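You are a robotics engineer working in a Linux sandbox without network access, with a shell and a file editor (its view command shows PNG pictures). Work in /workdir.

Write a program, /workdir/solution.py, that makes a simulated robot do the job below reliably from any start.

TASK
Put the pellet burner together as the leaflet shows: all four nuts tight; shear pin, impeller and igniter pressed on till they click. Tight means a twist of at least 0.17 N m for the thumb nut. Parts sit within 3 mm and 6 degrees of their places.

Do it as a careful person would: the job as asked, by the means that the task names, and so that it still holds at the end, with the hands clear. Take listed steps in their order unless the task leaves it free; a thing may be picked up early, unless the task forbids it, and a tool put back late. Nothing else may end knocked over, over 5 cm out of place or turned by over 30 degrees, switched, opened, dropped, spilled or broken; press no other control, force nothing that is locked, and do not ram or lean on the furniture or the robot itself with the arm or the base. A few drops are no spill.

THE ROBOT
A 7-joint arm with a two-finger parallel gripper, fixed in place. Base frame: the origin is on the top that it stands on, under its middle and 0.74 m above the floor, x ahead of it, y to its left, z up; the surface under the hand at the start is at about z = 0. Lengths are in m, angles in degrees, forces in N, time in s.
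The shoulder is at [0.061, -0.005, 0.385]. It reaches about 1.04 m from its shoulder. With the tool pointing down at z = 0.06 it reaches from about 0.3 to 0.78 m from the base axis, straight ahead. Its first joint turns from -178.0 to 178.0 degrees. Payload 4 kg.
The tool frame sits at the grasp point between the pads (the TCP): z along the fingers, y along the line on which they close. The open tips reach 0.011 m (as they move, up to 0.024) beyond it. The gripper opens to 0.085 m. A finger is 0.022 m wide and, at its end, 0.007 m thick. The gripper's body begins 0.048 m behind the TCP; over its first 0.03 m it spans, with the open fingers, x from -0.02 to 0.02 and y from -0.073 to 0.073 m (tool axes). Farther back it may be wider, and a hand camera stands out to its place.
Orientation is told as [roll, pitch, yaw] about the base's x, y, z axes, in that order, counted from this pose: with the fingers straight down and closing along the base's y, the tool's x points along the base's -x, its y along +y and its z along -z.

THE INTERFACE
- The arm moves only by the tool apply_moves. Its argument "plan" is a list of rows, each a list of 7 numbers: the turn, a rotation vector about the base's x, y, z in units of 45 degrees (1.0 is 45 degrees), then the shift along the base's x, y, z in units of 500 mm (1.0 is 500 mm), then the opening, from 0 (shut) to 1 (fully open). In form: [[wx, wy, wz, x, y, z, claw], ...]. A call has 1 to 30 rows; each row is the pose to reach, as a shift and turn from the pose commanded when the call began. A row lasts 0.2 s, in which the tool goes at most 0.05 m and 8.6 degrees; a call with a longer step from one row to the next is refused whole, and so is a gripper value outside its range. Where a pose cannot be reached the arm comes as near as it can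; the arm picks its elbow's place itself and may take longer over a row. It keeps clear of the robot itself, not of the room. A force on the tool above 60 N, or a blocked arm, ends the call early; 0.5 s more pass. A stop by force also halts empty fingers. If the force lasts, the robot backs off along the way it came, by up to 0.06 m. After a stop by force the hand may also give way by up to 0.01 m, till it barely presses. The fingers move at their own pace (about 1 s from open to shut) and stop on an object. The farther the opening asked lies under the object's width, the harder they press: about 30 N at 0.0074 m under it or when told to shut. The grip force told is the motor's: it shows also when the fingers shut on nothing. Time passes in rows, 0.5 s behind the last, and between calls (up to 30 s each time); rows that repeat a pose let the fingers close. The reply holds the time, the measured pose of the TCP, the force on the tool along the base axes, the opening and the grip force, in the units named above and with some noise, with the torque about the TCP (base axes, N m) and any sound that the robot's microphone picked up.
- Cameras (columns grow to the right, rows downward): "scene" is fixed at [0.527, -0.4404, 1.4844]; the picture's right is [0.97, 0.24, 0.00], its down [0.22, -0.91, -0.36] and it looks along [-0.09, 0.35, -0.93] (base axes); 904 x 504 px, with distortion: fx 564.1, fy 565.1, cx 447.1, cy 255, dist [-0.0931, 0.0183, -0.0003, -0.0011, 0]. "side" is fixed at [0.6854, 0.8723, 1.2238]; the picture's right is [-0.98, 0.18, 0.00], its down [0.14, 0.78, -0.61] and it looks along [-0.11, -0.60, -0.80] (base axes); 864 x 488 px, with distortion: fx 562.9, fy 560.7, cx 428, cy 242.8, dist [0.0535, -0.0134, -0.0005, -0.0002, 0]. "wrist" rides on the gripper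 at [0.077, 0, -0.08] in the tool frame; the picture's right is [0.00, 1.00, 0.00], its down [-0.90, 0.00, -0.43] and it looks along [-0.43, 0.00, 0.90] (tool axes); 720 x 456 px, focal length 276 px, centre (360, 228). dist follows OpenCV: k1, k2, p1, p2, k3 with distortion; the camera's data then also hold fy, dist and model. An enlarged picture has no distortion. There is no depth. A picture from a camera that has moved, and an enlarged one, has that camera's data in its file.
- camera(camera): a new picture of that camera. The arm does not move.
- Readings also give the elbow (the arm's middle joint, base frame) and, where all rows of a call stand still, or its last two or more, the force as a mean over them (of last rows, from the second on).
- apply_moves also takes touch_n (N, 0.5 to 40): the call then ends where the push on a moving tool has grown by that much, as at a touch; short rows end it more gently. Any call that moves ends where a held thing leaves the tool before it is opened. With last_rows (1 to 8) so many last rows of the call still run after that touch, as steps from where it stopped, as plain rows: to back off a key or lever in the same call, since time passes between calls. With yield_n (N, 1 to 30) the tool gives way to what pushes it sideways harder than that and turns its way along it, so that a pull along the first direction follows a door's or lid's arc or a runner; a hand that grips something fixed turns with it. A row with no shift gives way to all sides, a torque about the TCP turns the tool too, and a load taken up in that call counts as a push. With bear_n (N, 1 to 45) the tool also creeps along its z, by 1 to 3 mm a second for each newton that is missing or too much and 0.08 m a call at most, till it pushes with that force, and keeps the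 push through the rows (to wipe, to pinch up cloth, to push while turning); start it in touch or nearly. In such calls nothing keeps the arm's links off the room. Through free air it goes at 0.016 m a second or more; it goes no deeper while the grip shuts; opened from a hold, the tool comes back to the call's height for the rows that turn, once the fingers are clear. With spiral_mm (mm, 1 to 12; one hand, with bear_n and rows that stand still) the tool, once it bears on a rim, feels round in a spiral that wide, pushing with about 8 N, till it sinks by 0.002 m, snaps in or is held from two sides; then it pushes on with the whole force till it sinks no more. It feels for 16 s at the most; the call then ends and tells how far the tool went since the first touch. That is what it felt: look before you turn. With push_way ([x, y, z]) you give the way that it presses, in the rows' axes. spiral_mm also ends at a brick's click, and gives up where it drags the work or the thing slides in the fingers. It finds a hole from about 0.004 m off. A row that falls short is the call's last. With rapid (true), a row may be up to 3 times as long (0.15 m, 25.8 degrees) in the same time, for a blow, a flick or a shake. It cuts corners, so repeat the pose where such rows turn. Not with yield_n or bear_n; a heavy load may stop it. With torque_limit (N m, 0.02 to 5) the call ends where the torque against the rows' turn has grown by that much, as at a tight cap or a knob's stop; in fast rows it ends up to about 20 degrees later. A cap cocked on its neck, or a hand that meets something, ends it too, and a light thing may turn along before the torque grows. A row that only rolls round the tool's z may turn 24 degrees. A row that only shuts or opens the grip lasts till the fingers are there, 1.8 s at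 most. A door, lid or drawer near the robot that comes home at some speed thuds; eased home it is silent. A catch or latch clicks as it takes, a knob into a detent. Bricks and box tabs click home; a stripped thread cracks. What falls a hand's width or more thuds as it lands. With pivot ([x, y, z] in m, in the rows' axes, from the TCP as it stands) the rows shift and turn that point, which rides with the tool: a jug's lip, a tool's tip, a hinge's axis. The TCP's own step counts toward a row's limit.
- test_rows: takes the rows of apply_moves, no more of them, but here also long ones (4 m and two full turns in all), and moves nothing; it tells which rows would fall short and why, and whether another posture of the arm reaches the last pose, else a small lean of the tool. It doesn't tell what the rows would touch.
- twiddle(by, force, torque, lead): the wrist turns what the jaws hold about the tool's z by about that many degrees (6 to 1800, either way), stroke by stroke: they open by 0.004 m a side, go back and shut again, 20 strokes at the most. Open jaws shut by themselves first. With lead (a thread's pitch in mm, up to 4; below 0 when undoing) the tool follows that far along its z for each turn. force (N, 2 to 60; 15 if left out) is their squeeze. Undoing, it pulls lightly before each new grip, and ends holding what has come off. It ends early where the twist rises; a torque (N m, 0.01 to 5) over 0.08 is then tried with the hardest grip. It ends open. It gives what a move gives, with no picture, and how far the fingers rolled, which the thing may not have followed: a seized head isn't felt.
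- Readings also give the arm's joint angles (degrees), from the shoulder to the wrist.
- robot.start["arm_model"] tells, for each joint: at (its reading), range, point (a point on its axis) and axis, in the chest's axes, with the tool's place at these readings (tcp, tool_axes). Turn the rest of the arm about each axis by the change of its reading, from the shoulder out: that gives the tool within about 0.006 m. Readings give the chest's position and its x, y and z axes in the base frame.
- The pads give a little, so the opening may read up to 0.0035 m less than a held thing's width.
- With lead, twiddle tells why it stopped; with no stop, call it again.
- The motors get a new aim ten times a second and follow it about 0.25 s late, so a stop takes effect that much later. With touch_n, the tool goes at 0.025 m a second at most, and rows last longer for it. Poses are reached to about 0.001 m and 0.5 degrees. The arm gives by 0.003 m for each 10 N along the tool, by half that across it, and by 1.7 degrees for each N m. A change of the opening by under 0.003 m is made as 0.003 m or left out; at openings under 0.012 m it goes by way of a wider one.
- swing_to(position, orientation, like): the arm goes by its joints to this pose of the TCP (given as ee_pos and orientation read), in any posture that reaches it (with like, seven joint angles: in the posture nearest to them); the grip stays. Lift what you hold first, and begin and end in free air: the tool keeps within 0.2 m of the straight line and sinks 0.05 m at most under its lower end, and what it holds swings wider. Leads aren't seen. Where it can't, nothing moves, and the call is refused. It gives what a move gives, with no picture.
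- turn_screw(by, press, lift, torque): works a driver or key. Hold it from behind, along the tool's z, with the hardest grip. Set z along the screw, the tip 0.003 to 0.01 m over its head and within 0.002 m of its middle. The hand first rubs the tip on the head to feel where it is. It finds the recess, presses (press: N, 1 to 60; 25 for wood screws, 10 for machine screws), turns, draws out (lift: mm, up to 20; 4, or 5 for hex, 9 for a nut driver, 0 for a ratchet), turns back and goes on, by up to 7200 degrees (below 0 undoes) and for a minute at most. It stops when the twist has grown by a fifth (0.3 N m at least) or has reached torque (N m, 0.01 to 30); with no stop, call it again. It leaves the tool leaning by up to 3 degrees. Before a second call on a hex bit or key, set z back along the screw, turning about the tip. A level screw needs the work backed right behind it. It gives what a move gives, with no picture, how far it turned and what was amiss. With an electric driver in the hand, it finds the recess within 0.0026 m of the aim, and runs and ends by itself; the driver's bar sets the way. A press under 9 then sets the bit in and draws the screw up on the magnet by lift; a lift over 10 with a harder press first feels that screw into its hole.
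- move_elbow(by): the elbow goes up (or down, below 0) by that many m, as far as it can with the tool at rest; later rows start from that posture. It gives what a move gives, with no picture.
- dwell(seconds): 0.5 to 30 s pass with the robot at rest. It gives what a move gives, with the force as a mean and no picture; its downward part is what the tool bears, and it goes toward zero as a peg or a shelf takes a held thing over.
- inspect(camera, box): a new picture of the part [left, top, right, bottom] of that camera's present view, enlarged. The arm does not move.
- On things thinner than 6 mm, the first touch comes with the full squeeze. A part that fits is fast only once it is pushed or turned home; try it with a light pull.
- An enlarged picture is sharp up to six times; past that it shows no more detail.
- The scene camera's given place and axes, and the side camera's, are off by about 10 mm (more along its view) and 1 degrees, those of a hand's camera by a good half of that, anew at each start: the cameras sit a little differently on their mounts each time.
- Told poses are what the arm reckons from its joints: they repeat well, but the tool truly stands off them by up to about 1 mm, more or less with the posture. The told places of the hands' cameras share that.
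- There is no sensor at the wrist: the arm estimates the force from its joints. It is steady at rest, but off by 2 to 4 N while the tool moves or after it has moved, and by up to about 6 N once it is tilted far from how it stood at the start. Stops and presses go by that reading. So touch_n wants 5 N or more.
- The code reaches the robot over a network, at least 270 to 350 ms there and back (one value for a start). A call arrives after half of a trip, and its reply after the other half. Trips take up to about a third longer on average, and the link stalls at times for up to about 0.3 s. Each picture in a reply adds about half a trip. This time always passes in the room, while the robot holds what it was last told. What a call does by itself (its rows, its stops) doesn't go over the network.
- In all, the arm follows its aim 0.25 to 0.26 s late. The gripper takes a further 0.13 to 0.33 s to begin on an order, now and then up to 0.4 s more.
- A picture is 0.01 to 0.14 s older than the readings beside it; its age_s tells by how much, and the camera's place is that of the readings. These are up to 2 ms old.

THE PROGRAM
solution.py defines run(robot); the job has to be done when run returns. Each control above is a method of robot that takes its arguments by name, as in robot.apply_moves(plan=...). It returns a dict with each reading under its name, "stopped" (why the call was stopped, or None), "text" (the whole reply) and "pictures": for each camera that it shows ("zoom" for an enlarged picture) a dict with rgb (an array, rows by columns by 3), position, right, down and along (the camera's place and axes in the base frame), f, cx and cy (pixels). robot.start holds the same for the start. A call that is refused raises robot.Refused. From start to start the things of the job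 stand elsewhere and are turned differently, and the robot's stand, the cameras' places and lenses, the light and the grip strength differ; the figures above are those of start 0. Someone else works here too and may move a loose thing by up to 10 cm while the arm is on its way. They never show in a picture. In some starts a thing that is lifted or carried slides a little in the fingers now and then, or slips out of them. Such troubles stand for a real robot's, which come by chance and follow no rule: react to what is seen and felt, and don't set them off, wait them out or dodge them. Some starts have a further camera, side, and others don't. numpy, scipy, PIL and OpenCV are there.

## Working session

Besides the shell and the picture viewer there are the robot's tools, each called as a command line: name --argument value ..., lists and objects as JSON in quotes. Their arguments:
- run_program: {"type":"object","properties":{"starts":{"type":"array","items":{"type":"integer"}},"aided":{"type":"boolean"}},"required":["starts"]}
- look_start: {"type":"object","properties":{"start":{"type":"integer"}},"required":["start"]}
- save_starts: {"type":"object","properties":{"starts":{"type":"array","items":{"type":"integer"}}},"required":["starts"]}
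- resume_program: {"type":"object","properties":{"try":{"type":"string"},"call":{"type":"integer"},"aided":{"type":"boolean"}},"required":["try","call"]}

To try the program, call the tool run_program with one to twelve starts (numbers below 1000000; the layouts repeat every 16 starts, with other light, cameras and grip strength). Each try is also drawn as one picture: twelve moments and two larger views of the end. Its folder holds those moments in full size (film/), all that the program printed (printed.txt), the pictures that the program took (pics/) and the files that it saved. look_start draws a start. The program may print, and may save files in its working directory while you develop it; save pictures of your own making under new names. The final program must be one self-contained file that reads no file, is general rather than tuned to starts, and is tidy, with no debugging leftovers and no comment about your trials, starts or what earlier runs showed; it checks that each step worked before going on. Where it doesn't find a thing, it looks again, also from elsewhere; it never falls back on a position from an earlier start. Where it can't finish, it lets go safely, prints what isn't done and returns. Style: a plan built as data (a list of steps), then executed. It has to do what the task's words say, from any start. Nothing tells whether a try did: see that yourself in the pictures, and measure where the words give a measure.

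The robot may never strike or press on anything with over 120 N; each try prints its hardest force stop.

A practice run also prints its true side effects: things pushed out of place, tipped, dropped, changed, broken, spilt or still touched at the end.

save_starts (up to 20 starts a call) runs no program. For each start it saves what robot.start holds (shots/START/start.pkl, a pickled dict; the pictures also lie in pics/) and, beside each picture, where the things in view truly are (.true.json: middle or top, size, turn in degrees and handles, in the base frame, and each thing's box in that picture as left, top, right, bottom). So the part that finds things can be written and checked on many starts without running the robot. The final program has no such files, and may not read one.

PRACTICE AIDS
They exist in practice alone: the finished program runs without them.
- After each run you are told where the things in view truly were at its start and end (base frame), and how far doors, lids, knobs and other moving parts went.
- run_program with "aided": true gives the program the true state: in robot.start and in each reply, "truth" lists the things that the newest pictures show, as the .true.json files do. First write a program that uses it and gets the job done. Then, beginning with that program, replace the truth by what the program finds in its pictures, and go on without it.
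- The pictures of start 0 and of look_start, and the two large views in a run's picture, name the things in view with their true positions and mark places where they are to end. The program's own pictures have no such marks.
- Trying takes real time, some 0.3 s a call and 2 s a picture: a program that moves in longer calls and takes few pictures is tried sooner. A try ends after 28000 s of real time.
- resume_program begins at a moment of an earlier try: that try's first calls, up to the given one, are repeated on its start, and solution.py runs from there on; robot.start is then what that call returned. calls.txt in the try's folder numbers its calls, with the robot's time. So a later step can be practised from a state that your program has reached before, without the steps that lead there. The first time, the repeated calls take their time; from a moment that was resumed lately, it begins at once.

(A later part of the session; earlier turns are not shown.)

```bash
cd /workdir; cat src/e_arm.py src/f_bench.py
```

```text
# ---------------------------------------------------------------- the arm

FINGERS_DOWN = np.diag([-1.0, 1.0, -1.0])
FULL_OPENING = 0.085
WRIST_LENGTH, UPPER_ARM, FOREARM, ARM_RADIUS = 0.3095, 0.4208, 0.3144, 0.055
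NEAREST, FARTHEST = 0.2455, 0.727     # from the shoulder to the wrist


class Trouble(Exception):
    """Something did not go as meant; the step is taken up anew."""


class Kinematics:
    """The arm with its elbow up."""

    def __init__(self, start):
        model, chest = start['arm_model'], np.array(start['chest position'])
        self.at = np.array(model['at'])
        self.points, self.axes = np.array(model['point']) + chest, unit(model['axis'])
        self.tool = pose(np.array(model['tcp']) + chest, Rotation.from_matrix(np.array(model['tool_axes']).T).as_matrix())
        self.shoulder = np.r_[self.points[0, :2], self.points[1, 2]]

    def forward(self, joints):
        """The tool's pose, and a point on each joint's axis with its direction."""
        R, t, points, axes = np.eye(3), np.zeros(3), np.zeros((7, 3)), np.zeros((7, 3))
        for j in range(7):
            points[j], axes[j] = R @ self.points[j] + t, R @ self.axes[j]
            R = R @ turn(self.axes[j] * (joints[j] - self.at[j]))
            t = points[j] - R @ self.points[j]
        return pose(t, R) @ self.tool, points, axes

    def bearing(self, point):
        return np.degrees(np.arctan2(point[1] - self.shoulder[1], point[0] - self.shoulder[0]))

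    def stretch(self, T):
        """Distance from the shoulder to the wrist."""
        return np.linalg.norm(T[:3, 3] - WRIST_LENGTH * T[:3, 2] - self.shoulder)

    def posture(self, T):
        """Joint angles for this tool pose, or for the nearest one within reach; the joints' ranges are not heeded."""
        wrist = T[:3, 3] - WRIST_LENGTH * T[:3, 2]
        a, b, d = UPPER_ARM, FOREARM, np.clip(self.stretch(T), 0.2, 0.73)
        lean = np.arccos(unit(wrist - self.shoulder)[2]) - np.arccos((a * a + d * d - b * b) / (2 * a * d))
        elbow = np.pi - np.arccos((a * a + b * b - d * d) / (2 * a * b))
        joints = np.array([self.bearing(wrist), np.degrees(lean), 0, np.degrees(elbow), 0, 0, 0])
        M = self.forward(joints)[0][:3, :3].T @ T[:3, :3]
        joints[4:] = -np.degrees([np.arctan2(-M[1, 2], -M[0, 2]), -np.arccos(np.clip(M[2, 2], -1, 1)),
                                  np.arctan2(-M[2, 1], M[2, 0])])
        return joints

    def strain(self, T):
        """How near this tool pose takes the arm to its limits: 0 at ease, inf beyond them."""
        d = self.stretch(T)
        if not NEAREST < d < FARTHEST:
            return np.inf
        q = np.abs(self.posture(T))
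        if q[0] > 150 or q[4] > 100 or not 5 < q[5] < 110 or q[6] > 165:
            return np.inf
        excess = [(NEAREST + 0.016 - d) / 0.011, (d - FARTHEST + 0.03) / 0.015, (q[4] - 50) / 40, (12 - q[5]) / 7,
                  (q[6] - 125) / 25]
        return q[6] / 400 + np.maximum(excess, 0).sum()

    def lift_strain(self, T):
        """The strain at this pose and on the way straight up from it."""
        below = self.shoulder[2] - (T[2, 3] - WRIST_LENGTH * T[2, 2])
        return max(self.strain(T), self.strain(shifted(T, np.clip(below, 0, 0.1) * UP)))

    def way(self, A, B):
        """Tool poses from A to B as all joints turn evenly."""
        first, last = self.posture(A), self.posture(B)
        count = int(np.abs((last - first) / [3, 3, 3, 3, 8, 8, 12]).max()) + 2
        return [A, *(self.forward(joints)[0] for joints in np.linspace(first, last, count)[1:-1]), B]

    def within_reach(self, T):
        """The pose moved in or out until the arm reaches it."""
        outward = heading(self.bearing(T[:3, 3] - WRIST_LENGTH * T[:3, 2]))
        for _ in range(40):
            d = self.stretch(T)
            T = shifted(T, outward * 0.005 * (int(d < NEAREST) - int(d > FARTHEST)))
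        return T


def hand_pose(place, camera_side, lean=0.0):
    """The tool at place, fingers down, its camera on the side of that heading, the fingers leaning towards it."""
    return pose(place, turn([0, 0, camera_side + 180]) @ turn([0, lean, 0]) @ FINGERS_DOWN)


def between(A, B, share):
    return pose(A[:3, 3] + share * (B[:3, 3] - A[:3, 3]), turn(share * turn_of(B @ inverse(A))) @ A[:3, :3])


def strides(path, step, angle):
    """Poses along a path, evenly spaced so that no stride is longer than step or angle."""
    costs = [max(apart(A, B) / step, angle_between(A, B) / angle, 1e-6) for A, B in zip(path, path[1:])]
    ends = np.cumsum(costs)
    marks = np.linspace(0, ends[-1], int(np.ceil(ends[-1])) + 1)[1:]
    legs = np.minimum(np.searchsorted(ends, marks), len(costs) - 1)
    return [between(path[k], path[k + 1], 1 - (ends[k] - mark) / costs[k]) for k, mark in zip(legs, marks)]


class Arm:
    """Moves and readings, in the frame of the wrist camera's told poses."""

    def __init__(self, robot):
        self.robot, self.kinematics = robot, Kinematics(robot.start)
        self.mount, self.offset, self.opening = np.eye(4), np.zeros(3), robot.start['grip_width']
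        self.told = ''
        self.note(robot.start)

    def note(self, reply):
        rotation = Rotation.from_euler('xyz', reply['orientation'], degrees=True).as_matrix() @ FINGERS_DOWN
        self.aim = self.tool = pose(np.array(reply['ee_pos']) + self.offset, rotation)
        self.reply, self.stopped, self.joints = reply, reply['stopped'], np.array(reply['joint angles'])
        self.width, self.force = reply['grip_width'], np.array(reply['force'])
        self.told += reply['text'].lower()
        return reply

    def was_told(self, *words):
        """Whether a reply has held one of these words since told was last emptied."""
        return any(word in self.told for word in words)

    def call(self, control, **arguments):
        try:
            return self.note(getattr(self.robot, control)(**arguments))
        except self.robot.Refused as refusal:
            raise Trouble(f'{control} was refused: {refusal}')

    def send(self, poses, **options):
        """One call through these poses.  The commanded pose is not told, so it is kept track of as aim."""
        share = float(np.clip(self.opening / FULL_OPENING, 0, 1))
        turns = [turn_of(T @ inverse(self.aim)) for T in poses]
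        rows = [[*map(float, w / 45), *map(float, (T[:3, 3] - self.aim[:3, 3]) / 0.5), share] for w, T in zip(turns, poses)]
        self.call('apply_moves', plan=rows, **options)
        self.aimed_at(poses[-1])

    def aimed_at(self, T):
        if not self.stopped and apart(self.tool, T) < 1.5 * MM:
            self.aim = between(T, self.tool, 0.2)

    def follow(self, path, step=0.045, angle=8.0, **options):
        """Goes along the poses of a path; False if the move was stopped."""
        poses = strides([self.aim, *path], step, angle)
        while poses:
            turned = [angle_between(self.aim, T) > 160 for T in poses[:30]]
            count = turned.index(True) if any(turned) else len(turned)
            self.send(poses[:count], **options)
            if self.stopped:
                return False
            poses = strides([self.aim, *poses[count:]], step * 1.05, angle * 1.05) if poses[count:] else []
        return True

    def go(self, path, **options):
        if not self.follow(path, **options):
            raise Trouble(f'a move was stopped: {self.stopped}')

    def swing(self, T):
        """Goes by the joints, into the posture with the elbow up."""
        angles = Rotation.from_matrix(T[:3, :3] @ FINGERS_DOWN).as_euler('xyz', degrees=True)
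        try:
            self.note(self.robot.swing_to(position=(T[:3, 3] - self.offset).tolist(), orientation=angles.tolist(),
                                          like=self.kinematics.posture(T).tolist()))
        except self.robot.Refused:
            self.follow(self.kinematics.way(self.aim, T)[1:])
        if self.stopped:
            raise Trouble(f'a swing was stopped: {self.stopped}')

    def grip(self, opening):
        self.opening = opening
        self.send([self.aim])

    def view(self, picture):
        view = View(picture, self.mount, self.width)
        change = 0.3 * (view.tool[:3, 3] - self.tool[:3, 3])
        self.offset, self.tool, self.aim = self.offset + change, shifted(self.tool, change), shifted(self.aim, change)
        return view

    def enlarged(self, low, high):
        return self.robot.inspect(camera='wrist', box=[float(v) for v in (*low, *high)])['pictures']['zoom']

    def look(self, points=None, margin=0.0):
        """A wrist picture, enlarged round the given points if there are any."""
        if points is not None:
            camera = Camera(self.tool @ WRIST_CAMERA, self.mount, self.width)
            uv, room = camera.project(points), margin / np.maximum(camera.local(points)[:, 2:], 0.02) * WRIST_F
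            low, high = np.clip((uv - room).min(0), 0, WRIST_SIZE), np.clip((uv + room).max(0), 0, WRIST_SIZE)
            half = WRIST_SIZE / min(5.0, (WRIST_SIZE / np.maximum(high - low, 1)).min()) / 2
            if half[0] < 0.43 * WRIST_SIZE[0]:
                middle = np.clip((low + high) / 2, half, WRIST_SIZE - half)
                return self.view(self.enlarged(middle - half, middle + half))
        return self.view(self.robot.camera(camera='wrist')['pictures']['wrist'])

    def panorama(self):
        """The whole wrist picture at twice its size, put together from four enlargements."""
        half = WRIST_SIZE / 2
        tiles = [[self.enlarged(half * (x, y), half * (x + 1, y + 1)) for x in (0, 1)] for y in (0, 1)]
        return self.view({**tiles[0][0], 'rgb': np.vstack([np.hstack([tile['rgb'] for tile in row]) for row in tiles])})
# ---------------------------------------------------------------- what is where, and what the arm would touch

@dataclass(eq=False)
class Thing:
    kind: Kind
    pose: np.ndarray
    score: float = 1.0
    seated: np.ndarray = None      # its pose on the chassis once it is fitted

    @property
    def body(self):
        return self.kind.model, self.pose

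    @property
    def middle(self):
        return apply(self.pose, self.kind.model.middle)

    @property
    def corners(self):
        return apply(self.pose, self.kind.model.wire)


CORNER_PICKS = np.array(list(itertools.product((0, 1), (2, 3), (4, 5))))


def gap(boxes, frame, bodies, most):
    """The least distance, up to most, from boxes (rows of x0, x1, y0, y1, z0, z1 in frame) to (model, pose) pairs."""
    low, high = boxes[:, 0::2], boxes[:, 1::2]
    outer_low, outer_high = low.min(0) - most, high.max(0) + most
    corners, back = boxes[:, CORNER_PICKS].reshape(-1, 3), inverse(frame)
    for model, T in bodies:
        M = back @ T
        middle = apply(M, model.middle)
        if np.linalg.norm(middle - np.clip(middle, outer_low, outer_high)) > model.radius:
            continue
        most = min(most, model.distance(apply(inverse(M), corners)).min())
        points = apply(M, model.wire)
        points = points[np.all((points > outer_low) & (points < outer_high), axis=1)][:, None]
        if len(points):
            over = np.maximum(low - points, points - high)
            most = min(most, (np.linalg.norm(np.maximum(over, 0), axis=2) + np.minimum(over.max(2), 0)).min())
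    return most


def bounds(model):
    return np.stack([model.wire.min(0), model.wire.max(0)], 1).reshape(1, 6)


class Bench:
    def __init__(self, kinematics, chassis):
        self.kinematics, self.chassis, self.leaflet, self.things = kinematics, chassis, None, []

    def named(self, name, fitted=False):
        return [thing for thing in self.things if thing.kind.name == name and (thing.seated is not None) == fitted]

    def loose(self):
        return [thing for thing in self.things if thing.seated is None]

    def place_chassis(self, T):
        self.chassis = T
        for thing in self.things:
            if thing.seated is not None:
                thing.pose = T @ thing.seated

    def furniture(self):
        return [(CHASSIS, self.chassis), (BASE, np.eye(4))] + [(LEAFLET, self.leaflet)] * (self.leaflet is not None)

    def bodies(self, but=()):
        return self.furniture() + [thing.body for thing in self.things if thing not in but]

    def obstacles(self, but=()):
        handles = [(MUG_HANDLE, mug.pose) for mug in self.named('mug')]
        return self.bodies(but) + handles + [(ROOM, self.chassis)]

    def spots(self, step):
        """Places on the table within the arm's reach."""
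        spots = apply(self.chassis, grid(0.64, 0.43, 0, step=step) + [0, 0.012, -DECK * MM]) * [1, 1, 0]
        return spots[np.linalg.norm(spots - self.kinematics.shoulder, axis=1) < 1.08]

    def hand_gap(self, tool, opening, but=(), most=0.008):
        return gap(hand_boxes(opening) * MM, tool, self.obstacles(but), most)

    def arm_gap(self, tool):
        """How far the upper arm and the forearm stay from what is tall."""
        joints = self.kinematics.forward(self.kinematics.posture(tool))[1]
        points = dotted(joints[[1, 3]], joints[[3, 5]], 0.02)
        tall = [(ROOM, self.chassis), (MAST, np.eye(4))] + self.furniture()[2:]
        return min(model.distance(apply(inverse(T), points)).min() for model, T in tall) - ARM_RADIUS


# ---------------------------------------------------------------- choosing a hold

LEANS = np.unique(np.outer([1, -1], [0, 2, 5, 8, 12, 16, *range(20, 60, 5), *range(60, 181, 10)]))
PAD_HALF_WIDTH = 11.0
STEEPEST = 0.56      # cosine of the farthest that the fingers may lean from straight down


@dataclass
class Hold:
    """The tool's pose in a part's frame before and after the pads shut, and the width of the part there."""
    coming: np.ndarray
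    tool: np.ndarray
    width: float
    cost: float = 0.0


def tool_tilt(T):
    return 180 - tilt_of(T)


def pad_place(grip, lean, height, down):
    """How far aside and how deep (mm) the pads go, their tips above the ground and the part's lowest free place."""
    aside, sine, cosine = np.array([0, -4, 4, -7, 7, -9, 9]), np.sin(np.radians(lean)), np.cos(np.radians(lean))
    needed = grip.span * abs(sine)
    depth = height - PAD_HALF_WIDTH * abs(down[0]) + aside * down[0] - abs(down[1]) * (grip.width / 2 + 12)
    depth = np.minimum(depth / down[2], max(grip.depth, needed))
    if abs(lean) <= 45 or grip.span:
        corner = PAD_HALF_WIDTH * abs(sine) + aside * sine
        depth = np.minimum(depth, (max(grip.depth, needed) - corner) / max(abs(cosine), 0.1))
        depth[depth * abs(cosine) + corner < needed - 1] = 0
    best = np.argmax(np.minimum(depth, 5) + 0.2 * depth - 0.25 * abs(aside))
    return aside[best], depth[best]


def possible_holds(thing, rolled):
    """The holds that come square on to the thing, or those that come rolled."""
    ground, holds = thing.corners[:, 2].min(), []
    for grip in thing.kind.grips:
        rolls = [roll for roll in range(-grip.roll, grip.roll + 1, 6) if bool(roll) == rolled]
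        for frame, side, slide, roll in itertools.product(grip.frames, grip.headings, grip.slides, rolls):
            centre, leaning = (grip.centre + slide * heading(side + 90)) * MM, turn(roll * heading(side + 90))
            upward = (thing.pose @ frame)[2, :3] @ leaning
            height = max((apply(thing.pose @ frame, centre)[2] - ground) / MM - 2.0, grip.depth)
            for lean in LEANS[abs(LEANS) <= grip.lean] if abs(upward @ heading(side)) < 0.75 else ():
                square_on = hand_pose(centre, side + 90, lean)[:3, :3]
                down = -upward @ square_on
                aside, depth = pad_place(grip, lean, height, down) if down[2] > STEEPEST else (0, 0)
                if depth > 0.8:
                    reach = pose([-aside * MM, 0, depth * MM - tip_reach(grip.width * MM)])
                    coming, tool = (frame @ pose(centre, R) @ reach for R in (leaning @ square_on, square_on))
                    cost = (min(abs(lean), 180 - abs(lean)) + tool_tilt(thing.pose @ coming)) / 24 + abs(roll) / 6
                    holds.append(Hold(coming, tool, grip.width * MM, grip.cost + cost + abs(slide) / 25))
    return holds


def backed(tool, distance):
    return shifted(tool, -distance * tool[:3, 2])


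def hover_over(thing, tool):
    """The tool drawn back along its fingers until it has the thing in full view."""
    reach = (thing.corners - tool[:3, 3]) @ tool[:3, 2]
    return backed(tool, max(0.06, 0.045 - reach.min()))


def pick_cost(bench, thing, hold, margin=0.8 * MM):
    """What speaks against taking the thing with this hold, and the opening to come with."""
    tool = thing.pose @ hold.coming
    hover = hover_over(thing, tool)
    cost = max(map(bench.kinematics.lift_strain, (tool, hover)))
    if np.isfinite(cost) and bench.arm_gap(tool) > 0.01:
        if gap(hand_boxes(hold.width + 3 * MM) * MM, thing.pose @ hold.tool, [thing.body], MM) < margin - MM:
            return np.inf, None
        for extra, play in enumerate((7, 4.5, 2.5, 1.2)):
            opening = min(hold.width + 2 * (play + angle_between(hold.coming, hold.tool) * hold.width * 5) * MM, FULL_OPENING)
            least = bench.hand_gap(tool, opening, [thing])
            if least > margin and gap(hand_boxes(opening) * MM, tool, [thing.body], MM) > margin - 0.3 * MM:
                way = min(bench.hand_gap(between(tool, hover, share), opening, [thing]) for share in (0.25, 0.5, 0.75, 1))
                if way > margin + max(3.2 - 1.5 * extra, 0) * MM:
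                    return cost + (0, 0.7, 2.5, 8)[extra] + max(0, 5 - way / MM) / 4, opening
    return np.inf, None


def set_cost(bench, thing, tool, width):
    """What speaks against letting go of the thing with the tool there, and the opening for it."""
    cost = max(bench.kinematics.lift_strain(tool), bench.kinematics.strain(backed(tool, 0.045)))
    if np.isfinite(cost) and bench.arm_gap(tool) > 0.01:
        for extra, play in enumerate((5, 2.5)):
            opening = min(width + 2 * play * MM, FULL_OPENING)
            poses = [(tool, width), (tool, opening), (backed(tool, 0.015), opening), (backed(tool, 0.04), opening)]
            least = min(bench.hand_gap(T, span, [thing]) for T, span in poses)
            if least > (1.2 - 0.7 * extra) * MM:
                return cost + 0.7 * extra + max(0, 4 - least / MM) / 4, opening
    return np.inf, None


def cheapest(options, further_cost, best=None):
    """Of (cost, option) pairs, the (cost, option, detail) that is cheapest with its further cost, unless best is."""
    for cost, option in sorted(options, key=lambda pair: pair[0]):
        if best and cost >= best[0]:
            break
        more, detail = further_cost(option)
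        if cost + more < (best[0] if best else np.inf):
            best = (cost + more, option, detail)
    return best


def best_rest(kind, hold):
    """The most upright way of lying in which a part that is held so can be let go, and its tilt; None if there is none."""
    hand = apply(hold.tool, (hand_boxes(hold.width + 0.01) * MM)[:, CORNER_PICKS].reshape(-1, 3))
    for rest in kind.rests:
        T = min((rest @ alike for alike in kind.alike), key=lambda T: tool_tilt(T @ hold.tool))
        if -(T @ hold.tool)[2, 2] > STEEPEST and apply(T, hand)[:, 2].min() > 0.5 * MM:
            return T, tilt_of(rest)
    return None, np.inf


def parking_place(bench, thing, hold, rest):
    """A pose like rest on the table, well clear of everything and easily reached, and the opening to let go with."""
    model, spots = thing.kind.model, bench.spots(0.03)
    rest = shifted(rest, -apply(rest, model.middle) * [1, 1, 0] - apply(rest, model.wire)[:, 2].min() * UP)
    others = bench.obstacles([thing])[:-1]
    free = np.min([other.distance(apply(inverse(T), spots + 0.004 * UP)) for other, T in others], 0)
    edge = np.min([0.65, 0.42] - np.abs(apply(inverse(bench.chassis), spots)[:, :2]), axis=1)
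    radius = np.linalg.norm((spots - bench.kinematics.shoulder)[:, :2], axis=1)
    costs = (np.abs(radius - 0.48) / 0.15 + np.maximum(model.radius + 0.07 - np.minimum(free, edge - 0.04), 0) / 0.02
             + np.linalg.norm(spots - thing.middle, axis=1))
    options = [(costs[k], pose(spots[k], yaw=yaw) @ rest) for k in np.argsort(costs)[:40] for yaw in range(0, 360, 30)]

    def cost_of(T):
        cost, opening = set_cost(bench, thing, T @ hold.tool, hold.width)
        return cost + (np.inf if gap(bounds(model), T, others, 0.02) < 0.015 else 0), opening

    best = cheapest(options, cost_of)
    if best is None:
        raise Trouble(f'there is no room to lay the {thing.kind.name} down')
    return best[1:]
```

```bash
cd /workdir; cat src/g_hand.py src/h_scout.py; cat dev/z_log.py dev/z_short.py dev/lg.sh
```

```text
# ---------------------------------------------------------------- moving among the things

LOOSE_HEIGHT = 0.105     # no loose thing is taller
TRAVEL_ROOM = 0.02
SNAG = 16.0              # N by which a lift may grow heavier


def raised(T, height):
    return shifted(T, max(0.0, height - T[2, 3]) * UP)


class Hand(Arm):
    """The arm with the bench round it and the thing that it carries (load, at in_hand in the tool's frame)."""

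    def __init__(self, robot):
        self.bench = self.load = self.in_hand = self.load_width = None
        super().__init__(robot)

    def note(self, reply):
        super().note(reply)
        if self.load:
            self.load.pose = self.tool @ self.in_hand
        return reply

    def holds(self):
        return self.reply['grip_force'] > 5 and -5 * MM < self.width - self.load_width < 9 * MM

    def room(self, tool):
        """How far the arm, the hand and its load stay from everything else with the tool there."""
        bench, load = self.bench, self.load
        gaps = [bench.hand_gap(tool, self.width, [load], TRAVEL_ROOM), bench.arm_gap(tool)]
        if load:
            gaps.append(gap(bounds(load.kind.model), tool @ self.in_hand, bench.obstacles([load]), TRAVEL_ROOM))
        return min(gaps)

    def hang(self, tool):
        """How far the hand and its load reach below the tool point."""
        points = (hand_boxes(self.width) * MM)[:, CORNER_PICKS].reshape(-1, 3)
        if self.load:
            points = np.vstack([points, apply(self.in_hand, self.load.kind.model.corners)])
        return -(points @ tool[2, :3]).min()

    def route(self, goal):
        """The lowest way by the joints, from above the tool to above the goal, that passes over everything."""
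        kinematics, routes = self.kinematics, []
        lowest = LOOSE_HEIGHT + max(self.hang(self.aim), self.hang(goal))
        for outward, height in itertools.product((0, 0.1), lowest + np.array([0, 0.03, 0.06, 0.09, 0.13, 0.17, 0.22, 0.28])):
            ends = [shifted(raised(T, height), outward * heading(kinematics.bearing(T[:3, 3]))) for T in (self.aim, goal)]
            way = kinematics.way(*map(kinematics.within_reach, ends))
            least = min(map(self.room, way))
            if outward or min(T[2, 3] - self.hang(T) for T in way) < LOOSE_HEIGHT - 0.015:
                least = min(least, TRAVEL_ROOM / 2)
            legs = int(abs(kinematics.posture(way[-1])[0] - kinematics.posture(way[0])[0]) / 65) + 1
            routes.append((least, [way[k] for k in np.linspace(0, len(way) - 1, legs + 1).astype(int)]))
            if least >= (TRAVEL_ROOM / 2 if outward else TRAVEL_ROOM):
                break
        least, stops = max(routes, key=lambda route: route[0])
        if least < 4 * MM:
            raise Trouble('there is no free way')
        return stops

    def travel(self, goal, **options):
        """Goes up, over and down to the goal; the options hold for the way down."""
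        if np.linalg.norm((goal - self.aim)[:2, 3]) > 0.02 or angle_between(goal, self.aim) > 12:
            top, *stops = self.route(goal)
            if apart(top, self.aim) > 2 * MM:
                self.go([raised(self.aim, min(top[2, 3], self.aim[2, 3] + 0.06)), top])
            for T in stops:
                self.swing(T)
            if apart(self.aim, goal) > 0.04 and self.aim[2, 3] > goal[2, 3] + 0.035:
                self.go([shifted(goal, 0.035 * UP)])
        self.go([goal], **options)

    def lift_off(self):
        """Lifts the load clear of where it lies; from under the robot's plate it is drawn out sideways.
        False if it is caught on something."""
        rises, model = [z * UP for z in np.arange(0.008, 0.11, 0.015)], self.load.kind.model
        path = [shifted(self.aim, rises[3])]

        def room(aside):
            poses = [shifted(self.aim, aside + rise) for rise in rises]
            reached = np.isfinite(self.kinematics.strain(poses[0]))
            return min(map(self.room, poses[1:])) + self.room(poses[0]) + self.room(between(self.aim, poses[0], 0.6)) + reached

        if min(gap(bounds(model), shifted(self.load.pose, rise), [(BASE, np.eye(4))], 0.01) for rise in rises) < 5 * MM:
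            aside = max((length * heading(angle) for length in (0.03, 0.06) for angle in range(0, 360, 30)), key=room)
            path = [shifted(self.aim, shift) for shift in (rises[0], rises[0] + aside, rises[3] + aside)]
        return self.follow(path, step=0.005, touch_n=SNAG)

    def settle(self, T):
        """Takes out what the tool stands beside T."""
        for _ in range(3):
            miss = (T[:3, 3] - self.tool[:3, 3]) * [1, 1, 0]
            if np.linalg.norm(miss) > 0.4 * MM:
                self.go([shifted(self.aim, 0.55 * miss)])

    def viewpoint(self, place, distance, attempt=0):
        """A free tool pose whose camera looks at place from about that far; each attempt is from another side."""
        options, bearing = [], self.kinematics.bearing(place)
        for side, lean, extra in itertools.product(range(-90, 91, 30), (25.5, 12, 0, 40), (0, 0.06, 0.13)):
            T = hand_pose([0, 0, 0], bearing + side, lean)
            camera = T @ WRIST_CAMERA
            wanted = shifted(T, place - (distance + extra) * camera[:3, 2] - camera[:3, 3])
            T = self.kinematics.within_reach(raised(wanted, LOOSE_HEIGHT + 0.03))
            cost = abs(side - (0, 60, -60)[attempt % 3]) / 90 + abs(lean - 25.5) / 30 + (extra + apart(T, wanted)) / 0.05
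            options.append((cost + self.kinematics.strain(T), T))
        best = cheapest(options, lambda T: (0 if self.room(T) >= TRAVEL_ROOM else np.inf, None))
        if best is None:
            raise Trouble('there is nowhere to look from')
        return best[1]
# ---------------------------------------------------------------- looking

SURE, LIKELY, POSSIBLE = 0.8, 0.55, 0.3      # scores of a match
STATION_HEIGHT = 0.48


def overlap(one, other):
    """Whether two things would take up the same room."""
    if np.linalg.norm(one.middle - other.middle) > one.kind.model.radius + other.kind.model.radius:
        return False
    if {one.kind.name, other.kind.name} in ({'auger', 'rest'}, {'stand', 'pin'}, {'stand', 'igniter'}):
        return False
    outlines = [cv2.convexHull(np.float32(thing.corners[:, :2] / MM)) for thing in (one, other)]
    return cv2.intersectConvexConvex(*outlines)[0] > 0.3 * min(map(cv2.contourArea, outlines))


class Scout:
    """Finds the chassis and the things round it, and keeps their poses true."""

    def __init__(self, hand):
        self.hand, self.kinematics = hand, hand.kinematics
        self.bench, self.leads, self.stations, self.in_stand = None, [], [], set(IN_STAND)

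    def station(self, bearing, radius, lean=25.5):
        return hand_pose(self.kinematics.shoulder * [1, 1, 0] + radius * heading(bearing) + STATION_HEIGHT * UP, bearing, lean)

    def set_up(self):
        """Finds the chassis, and from several pictures of it how the camera sits on its mount."""
        hand, first = self.hand, self.kinematics.bearing(self.hand.tool[:3, 3])
        inward = -35 if first > 0 else 35
        for T in [self.station(first + k * inward, *spot) for spot in ((0.36, 16), (0.46, 25.5)) for k in (0, 1, 2)]:
            hand.swing(T)
            hand.go([T])
            view = hand.look()
            chassis, score = find_chassis(view)
            if score > 0.48:
                self.bench = hand.bench = Bench(self.kinematics, pose([*chassis[:2, 3], DECK * MM], yaw=yaw_of(chassis)))
                if self.calibrate([view]):
                    return
        raise Trouble('the chassis was not found')

    def calibrate(self, views):
        hand, guess = self.hand, self.bench.chassis
        bearing = self.kinematics.bearing(guess[:3, 3])
        fits = [fit_chassis(views[0], guess, 0.028)]
        for side, height in ((-100, 0.27), (0, 0.2), (100, 0.22), (50, 0.3), (-50, 0.22), (0, 0.32)):
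            hand.travel(self.kinematics.within_reach(hand_pose([*guess[:2, 3], height], bearing + side)))
            view = hand.look()
            T = fit_chassis(view, guess, 0.028)
            hit, seen = match(CHASSIS, T, [view])
            if hit > 0.5 and seen > 0.55:
                views, fits = views + [view], fits + [T]
            if len(views) == 4:
                self.bench.chassis, hand.mount = calibrate(views, fits)
                return True
        return False

    def missing(self):
        counts = {kind: kind.count - sum(thing.kind is kind for thing in self.bench.things) for kind in KINDS.values()}
        return [kind for kind, count in counts.items() if count > 0 and kind.name not in self.in_stand]

    def model_of(self, kind):
        return filled_stand(self.in_stand) if kind.name == 'stand' else kind.model

    def next_stations(self):
        """Places to look from, not used before, that together show the whole table."""
        bench, spots = self.bench, self.bench.spots(0.04) + 0.015 * UP
        spots = spots[np.min([model.distance(apply(inverse(T), spots)) for model, T in bench.furniture()], 0) > 0.015]
        options = []
        for bearing, radius, lean in itertools.product(range(-120, 121, 10), (0.3, 0.42, 0.55), (25.5, 10)):
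            T = self.station(bearing, radius, lean)
            fresh = all(apart(T, used) > 0.07 for used in self.stations)
            at_ease = np.isfinite(self.kinematics.strain(T)) and self.kinematics.posture(T)[1] > -12
            if fresh and at_ease and self.hand.room(T) >= TRAVEL_ROOM:
                camera = Camera(T @ WRIST_CAMERA, self.hand.mount, FULL_OPENING)
                near = np.linalg.norm((spots - camera.eye)[:, :2], axis=1) < 0.42
                options.append((T, near & camera.inside(camera.project(spots), 25) & camera.sees(spots, bench.furniture())))
        chosen, unseen = [], np.ones(len(spots), bool)
        while options and len(chosen) < 5:
            T, shown = max(options, key=lambda option: (option[1] & unseen).sum())
            if (shown & unseen).sum() < 8:
                break
            chosen.append(T)
            unseen &= ~shown
        self.stations += chosen
        return sorted(chosen, key=lambda T: self.kinematics.bearing(T[:3, 3]))

    def note_leads(self, view, centre, reach, fallen):
        """Notes where in the view, within reach of centre, each missing thing may lie; if it may have fallen,
        then also on its side or on the chassis."""
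        bench, others = self.bench, self.bench.bodies()

        def shown(spots, cover):
            spots = spots[view.inside(view.project(spots), 5)]
            return spots[~mask_at(view.covered(cover + [view.fingers]), view.project(spots + 0.015 * UP))]

        spots = shown(bench.spots(0.004), others)
        if len(spots) < 100:
            return
        masks = colour_masks(view, spots[::len(spots) // 500 + 1])
        if fallen:
            spots = np.vstack([spots, shown(apply(bench.chassis, grid(0.18, 0.097, 0, step=0.004)), others[1:])])
        spots = spots[np.linalg.norm((spots - centre)[:, :2], axis=1) < reach]
        for kind in self.missing():
            rests = [shifted(kind.rests[0], 3 * MM * UP)] if kind.rolls else kind.rests if fallen else kind.rests[:1]
            for rest in rests:
                found = search(kind, self.model_of(kind), rest, view, masks, spots, others)
                self.leads += [Thing(kind, T, score - tilt_of(rest) / 2000) for score, T in found if score > POSSIBLE]

    def follow_leads(self):
        """Takes the best leads for true; a doubtful one only after a closer look."""
        leads, self.leads, refuted = sorted(self.leads, key=lambda lead: -lead.score), [], []
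        for lead in leads:
            doubts = [other for other in refuted if other.kind is lead.kind]
            if lead.kind not in self.missing() or any(overlap(lead, other) for other in self.bench.things + doubts):
                continue
            if lead.score < SURE and lead.kind.name in ('rest', 'mug'):
                if lead.score > LIKELY:
                    self.admit(lead)
            elif lead.score >= SURE or (len(doubts) < 3 and self.visit(lead)):
                self.admit(lead)
            else:
                refuted.append(lead)

    def admit(self, thing):
        self.bench.things.append(thing)
        if thing.kind.name == 'stand':
            self.bench.things += [Thing(KINDS[name], thing.pose @ IN_STAND[name]) for name in sorted(self.in_stand)]

    def visit(self, thing, attempt=0):
        self.hand.travel(self.hand.viewpoint(thing.middle, 0.26, attempt))
        return self.refit(thing, self.hand.look(thing.corners, 0.02), 8 * MM) > LIKELY

    def refit(self, thing, view, reach):
        """Fits a lying thing anew within reach of its pose, and tells how well it matches."""
        kind, model = thing.kind, self.model_of(thing.kind)
        others = self.bench.furniture() if kind.name == 'stand' else self.bench.bodies([thing])
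        flat = abs(thing.pose[2, 2]) > 0.997 and not kind.rolls
        shifts, trials = grid(reach, reach, 0, step=1.5 * MM), []
        for roll in range(0, 360, 20) if kind.rolls else (0,):
            rolled = thing.pose @ pose(rotation=turn([roll, 0, 0]))
            turns = [turned(rolled, yaw * UP, thing.middle) for yaw in ((0, -4, 4, -8, 8) if kind.period or not flat else (0,))]
            scores = np.array([scan(model, T, shifts, view, 1.2 * MM, model.radius / 20, others) for T in turns])
            best, shift = np.unravel_index(scores.argmax(), scores.shape)
            trials.append((scores.max(), shifted(turns[best], shifts[shift])))
        stray = spread(3, 3, 0.4, 0.4, 0.4, 4) if flat else spread(3, 3, 2, 4 + 8 * kind.rolls, 4, 4)
        fits = []
        for _, T in sorted(trials, key=lambda trial: -trial[0])[:6]:
            T = refine(model, T, [view], stray, (3, 2, 1.5, 1, 1), others, turn(yaw_of(T) * UP))
            hit, seen = match(model, T, [view], others)
            fits.append((hit / kind.usual * min(1, seen / 0.5), T))
        thing.score, T = max(fits, key=lambda fit: fit[0])
        if thing.score > LIKELY:
            thing.pose = T
        return thing.score

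    def needed(self):
        return [kind for kind in self.missing() if kind.name not in ('rest', 'mug')]

    def survey(self, fallen=False):
        """Looks over the whole table, from new places each time, until all parts are found."""
        self.stations = []
        for attempt in range(3):
            views = []
            for T in self.next_stations():
                with contextlib.suppress(Trouble):
                    self.hand.travel(T)
                    views.append(self.hand.panorama())
            if self.bench.leaflet is None and views:
                self.bench.leaflet = find_leaflet(self.bench.chassis, views)
            while views:
                self.note_leads(views[-1], views.pop().eye, 0.55, fallen or attempt == 2)
            self.follow_leads()
            if not self.needed():
                return
        raise Trouble('not found: ' + ', '.join(kind.name for kind in self.needed()))

    def forget(self, thing):
        """Gives a thing up for lost, with the stand and all in it if it is one of these."""
        names = self.in_stand | {'stand'}
        lost = [other for other in self.bench.things if other.kind.name in names] if thing.kind.name in names else [thing]
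        self.bench.things = [other for other in self.bench.things if other not in lost]

    def look_round(self, place):
        """Finds anew what is missing or has been moved: round this place first, then everywhere."""
        place = place * [1, 1, 0]
        for attempt in range(2):
            self.hand.travel(self.hand.viewpoint(place, 0.36, attempt))
            view = self.hand.panorama()
            for thing in self.bench.loose():
                near = np.linalg.norm((thing.middle - place)[:2]) < 0.22 and thing.kind.name not in self.in_stand
                shown = view.sees(thing.corners, self.bench.bodies([thing])).mean() > 0.8
                if near and shown and self.refit(thing, view, 4 * MM) < LIKELY:
                    self.forget(thing)
            self.note_leads(view, place, 0.3, True)
            self.follow_leads()
            if not self.needed():
                return
        self.survey(True)

    def find_again(self, thing):
        self.forget(thing)
        self.look_round(thing.middle)
import resource, time, traceback, pickle
np.set_printoptions(precision=2, suppress=True, linewidth=200)
_LOG = open('log.txt', 'w')
_NAMES = {'fire pot': 'pot', 'flame spreader': 'spreader', 'combustion fan': 'fan', 'fan guard': 'guard', 'auger motor': 'motor', 'nylon bearing': 'bearing', 'auger': 'auger', 'auger cover': 'cover', 'pellet funnel': 'funnel', 'thumb nut': 'nut', 'cooling impeller': 'impeller', 'igniter rod': 'igniter', 'shear pin': 'pin'}
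_S = dict(n=0, pic=0, truth=[], t=0)
def log(*a):
    print(f"[{_S['n']} {_S['t']:.0f}s]", *a, file=_LOG, flush=True)
def _show(T): return f"({T[0,3]*1e3:.1f} {T[1,3]*1e3:.1f} {T[2,3]*1e3:.1f} | {np.round(turn_of(pose(yaw=-yaw_of(T))@T)[:2],1)} {yaw_of(T):.1f})"
def _diff(A, B): return f"d{(A[:3,3]-B[:3,3])*1e3} r{turn_of(A@inverse(B))}"
def _vs(thing):
    c = [t for t in _S['truth'] if _NAMES.get(t['name']) == thing.kind.name]
    if not c: return ''
    t = min(c, key=lambda t: np.linalg.norm(thing.middle - t['centre']))
    return f"vs-truth {(thing.middle - t['centre'])*1e3} yaw {wrap(yaw_of(thing.pose)-t['yaw'], thing.kind.period or 1):.0f} tilt {t['tilt']}"
class _Robot:
    def __init__(s, r): s.r, s.start, s.Refused = r, r.start, r.Refused
    def __getattr__(s, name):
        def f(**kw):
            _S['n'] += 1
            try: rep = getattr(s.r, name)(**kw)
            except s.Refused as e:
                log('REFUSED', name, str(e)[:300]); raise
            if rep.get('truth'): _S['truth'] = rep['truth']['things'] if isinstance(rep['truth'], dict) else rep['truth']
            if 't' in rep: _S['t'] = rep['t']
            if 'ee_pos' in rep:
                opts = {k: v for k, v in kw.items() if k not in ('plan', 'position', 'orientation', 'like')}
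                extra = [l for l in rep['text'].split('\n') if l.split(':')[0] not in ('t', 'ee_pos', 'orientation', 'force', 'moment', 'grip_width', 'grip_force', 'joint angles', 'elbow', 'chest position', 'chest axes', 'truth', "joints allow a turn about the tool's z of") and l.strip()]
                log('   .', name, len(kw.get('plan', [])) or '', opts or '', 'p', (np.array(rep['ee_pos']) * 1e3).round(1), 'F', np.round(rep['force'], 0), 'w %.1f' % (rep['grip_width'] * 1e3), 'g %.0f' % rep['grip_force'], 'q', np.round(rep['joint angles']).astype(int), 'STOP' if rep['stopped'] else '', ' | '.join(extra).replace('; the commanded pose now lies on the row\'s line, as far along as the tool got', '').replace('the force on the tool changed by as much as was asked', 'touch')[:600])
            return rep
        return f
def _wrap(cls, name, after=None, before=None):
    old = getattr(cls, name)
    def new(self, *a, **k):
        t0 = time.process_time()
        b = before(self, *a, **k) if before else None
        try: r = old(self, *a, **k)
        except Trouble as e:
            raise
        if after: log(name, after(self, r, b, *a, **k), '' if time.process_time() - t0 < 2 else 'cpu %.0f' % (time.process_time() - t0))
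        return r
    setattr(cls, name, new)
_wrap(Scout, 'set_up', lambda s, r, b: f"{_show(s.bench.chassis)} mount {s.hand.mount[:3,3]*1e3} {turn_of(s.hand.mount)}")
_wrap(Scout, 'survey', lambda s, r, b, *a: f"stations {len(s.stations)} " + ' '.join(f"{t.kind.name}:{t.score:.2f}" for t in s.bench.things))
_wrap(Scout, 'look_round', lambda s, r, b, t: str(t*1e3))
_wrap(Scout, 'refit', lambda s, r, b, t, *a: f"{t.kind.name} {r:.2f} {_show(t.pose)} {_diff(t.pose, b)} {_vs(t)}", lambda s, t, *a: t.pose)
_wrap(Fitter, 'choose', lambda s, r, b, st: f"== {st.part} hold {_show(r[1].coming @ inverse(pose(rotation=FINGERS_DOWN)))} w {r[1].width*1e3:.0f} cost {r[1].cost:.1f} open {r[2]*1e3:.0f}")
_wrap(Fitter, 'gauge', lambda s, r, b, v: f"{_diff(s.hand.in_hand, b)} m {np.round(match(*s.hand.load.body, [v]), 2)} {_vs(s.hand.load)}", lambda s, v: s.hand.in_hand)
_wrap(Fitter, 'sight_seat', lambda s, r, b, st, v: f"{_diff(s.seat(st), b)} m {np.round(match(CHASSIS, s.bench.chassis, v, [t.body for t in s.bench.things]), 2)}", lambda s, st, v: s.seat(st))
_wrap(Fitter, 'lower', lambda s, r, b, seat, h, *a: f"to {h} {a} -> {r:.1f} off {(s.hand.load.pose - seat)[:2,3]*1e3}")
_wrap(Fitter, 'sits', lambda s, r, b, t, seat: f"{t.kind.name} {r} {t.score:.2f} {_show(inverse(s.bench.chassis) @ t.pose)} {_diff(t.pose, seat)} {_vs(t)}")
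_match = match
def match(model, T, views, others=()):
    _S['last'] = _match(model, T, views, others)
    return _S['last']
_wrap(Fitter, 'lay_aside', lambda s, r, b: '')
print = lambda *a, _p=print, **k: _p(*a, **k) if k else (_p(*a), log('PRINT', *a))
_run = run
def run(robot):
    try: _run(_Robot(robot))
    except Exception:
        log(traceback.format_exc()); print(traceback.format_exc()[-600:])
    log('END rss', resource.getrusage(0).ru_maxrss // 1000, 'cpu', int(time.process_time()))
PLAN = [s for s in PLAN if s.part not in ('nut', 'fan', 'guard')]
#!/bin/bash
# lg.sh run start [grep -v pattern]: the log without the call lines
grep -v '^\[[0-9]* [0-9]*s\]    \. ' /workdir/runs/$1_start$2/log.txt | cut -c1-${3:-190}
```

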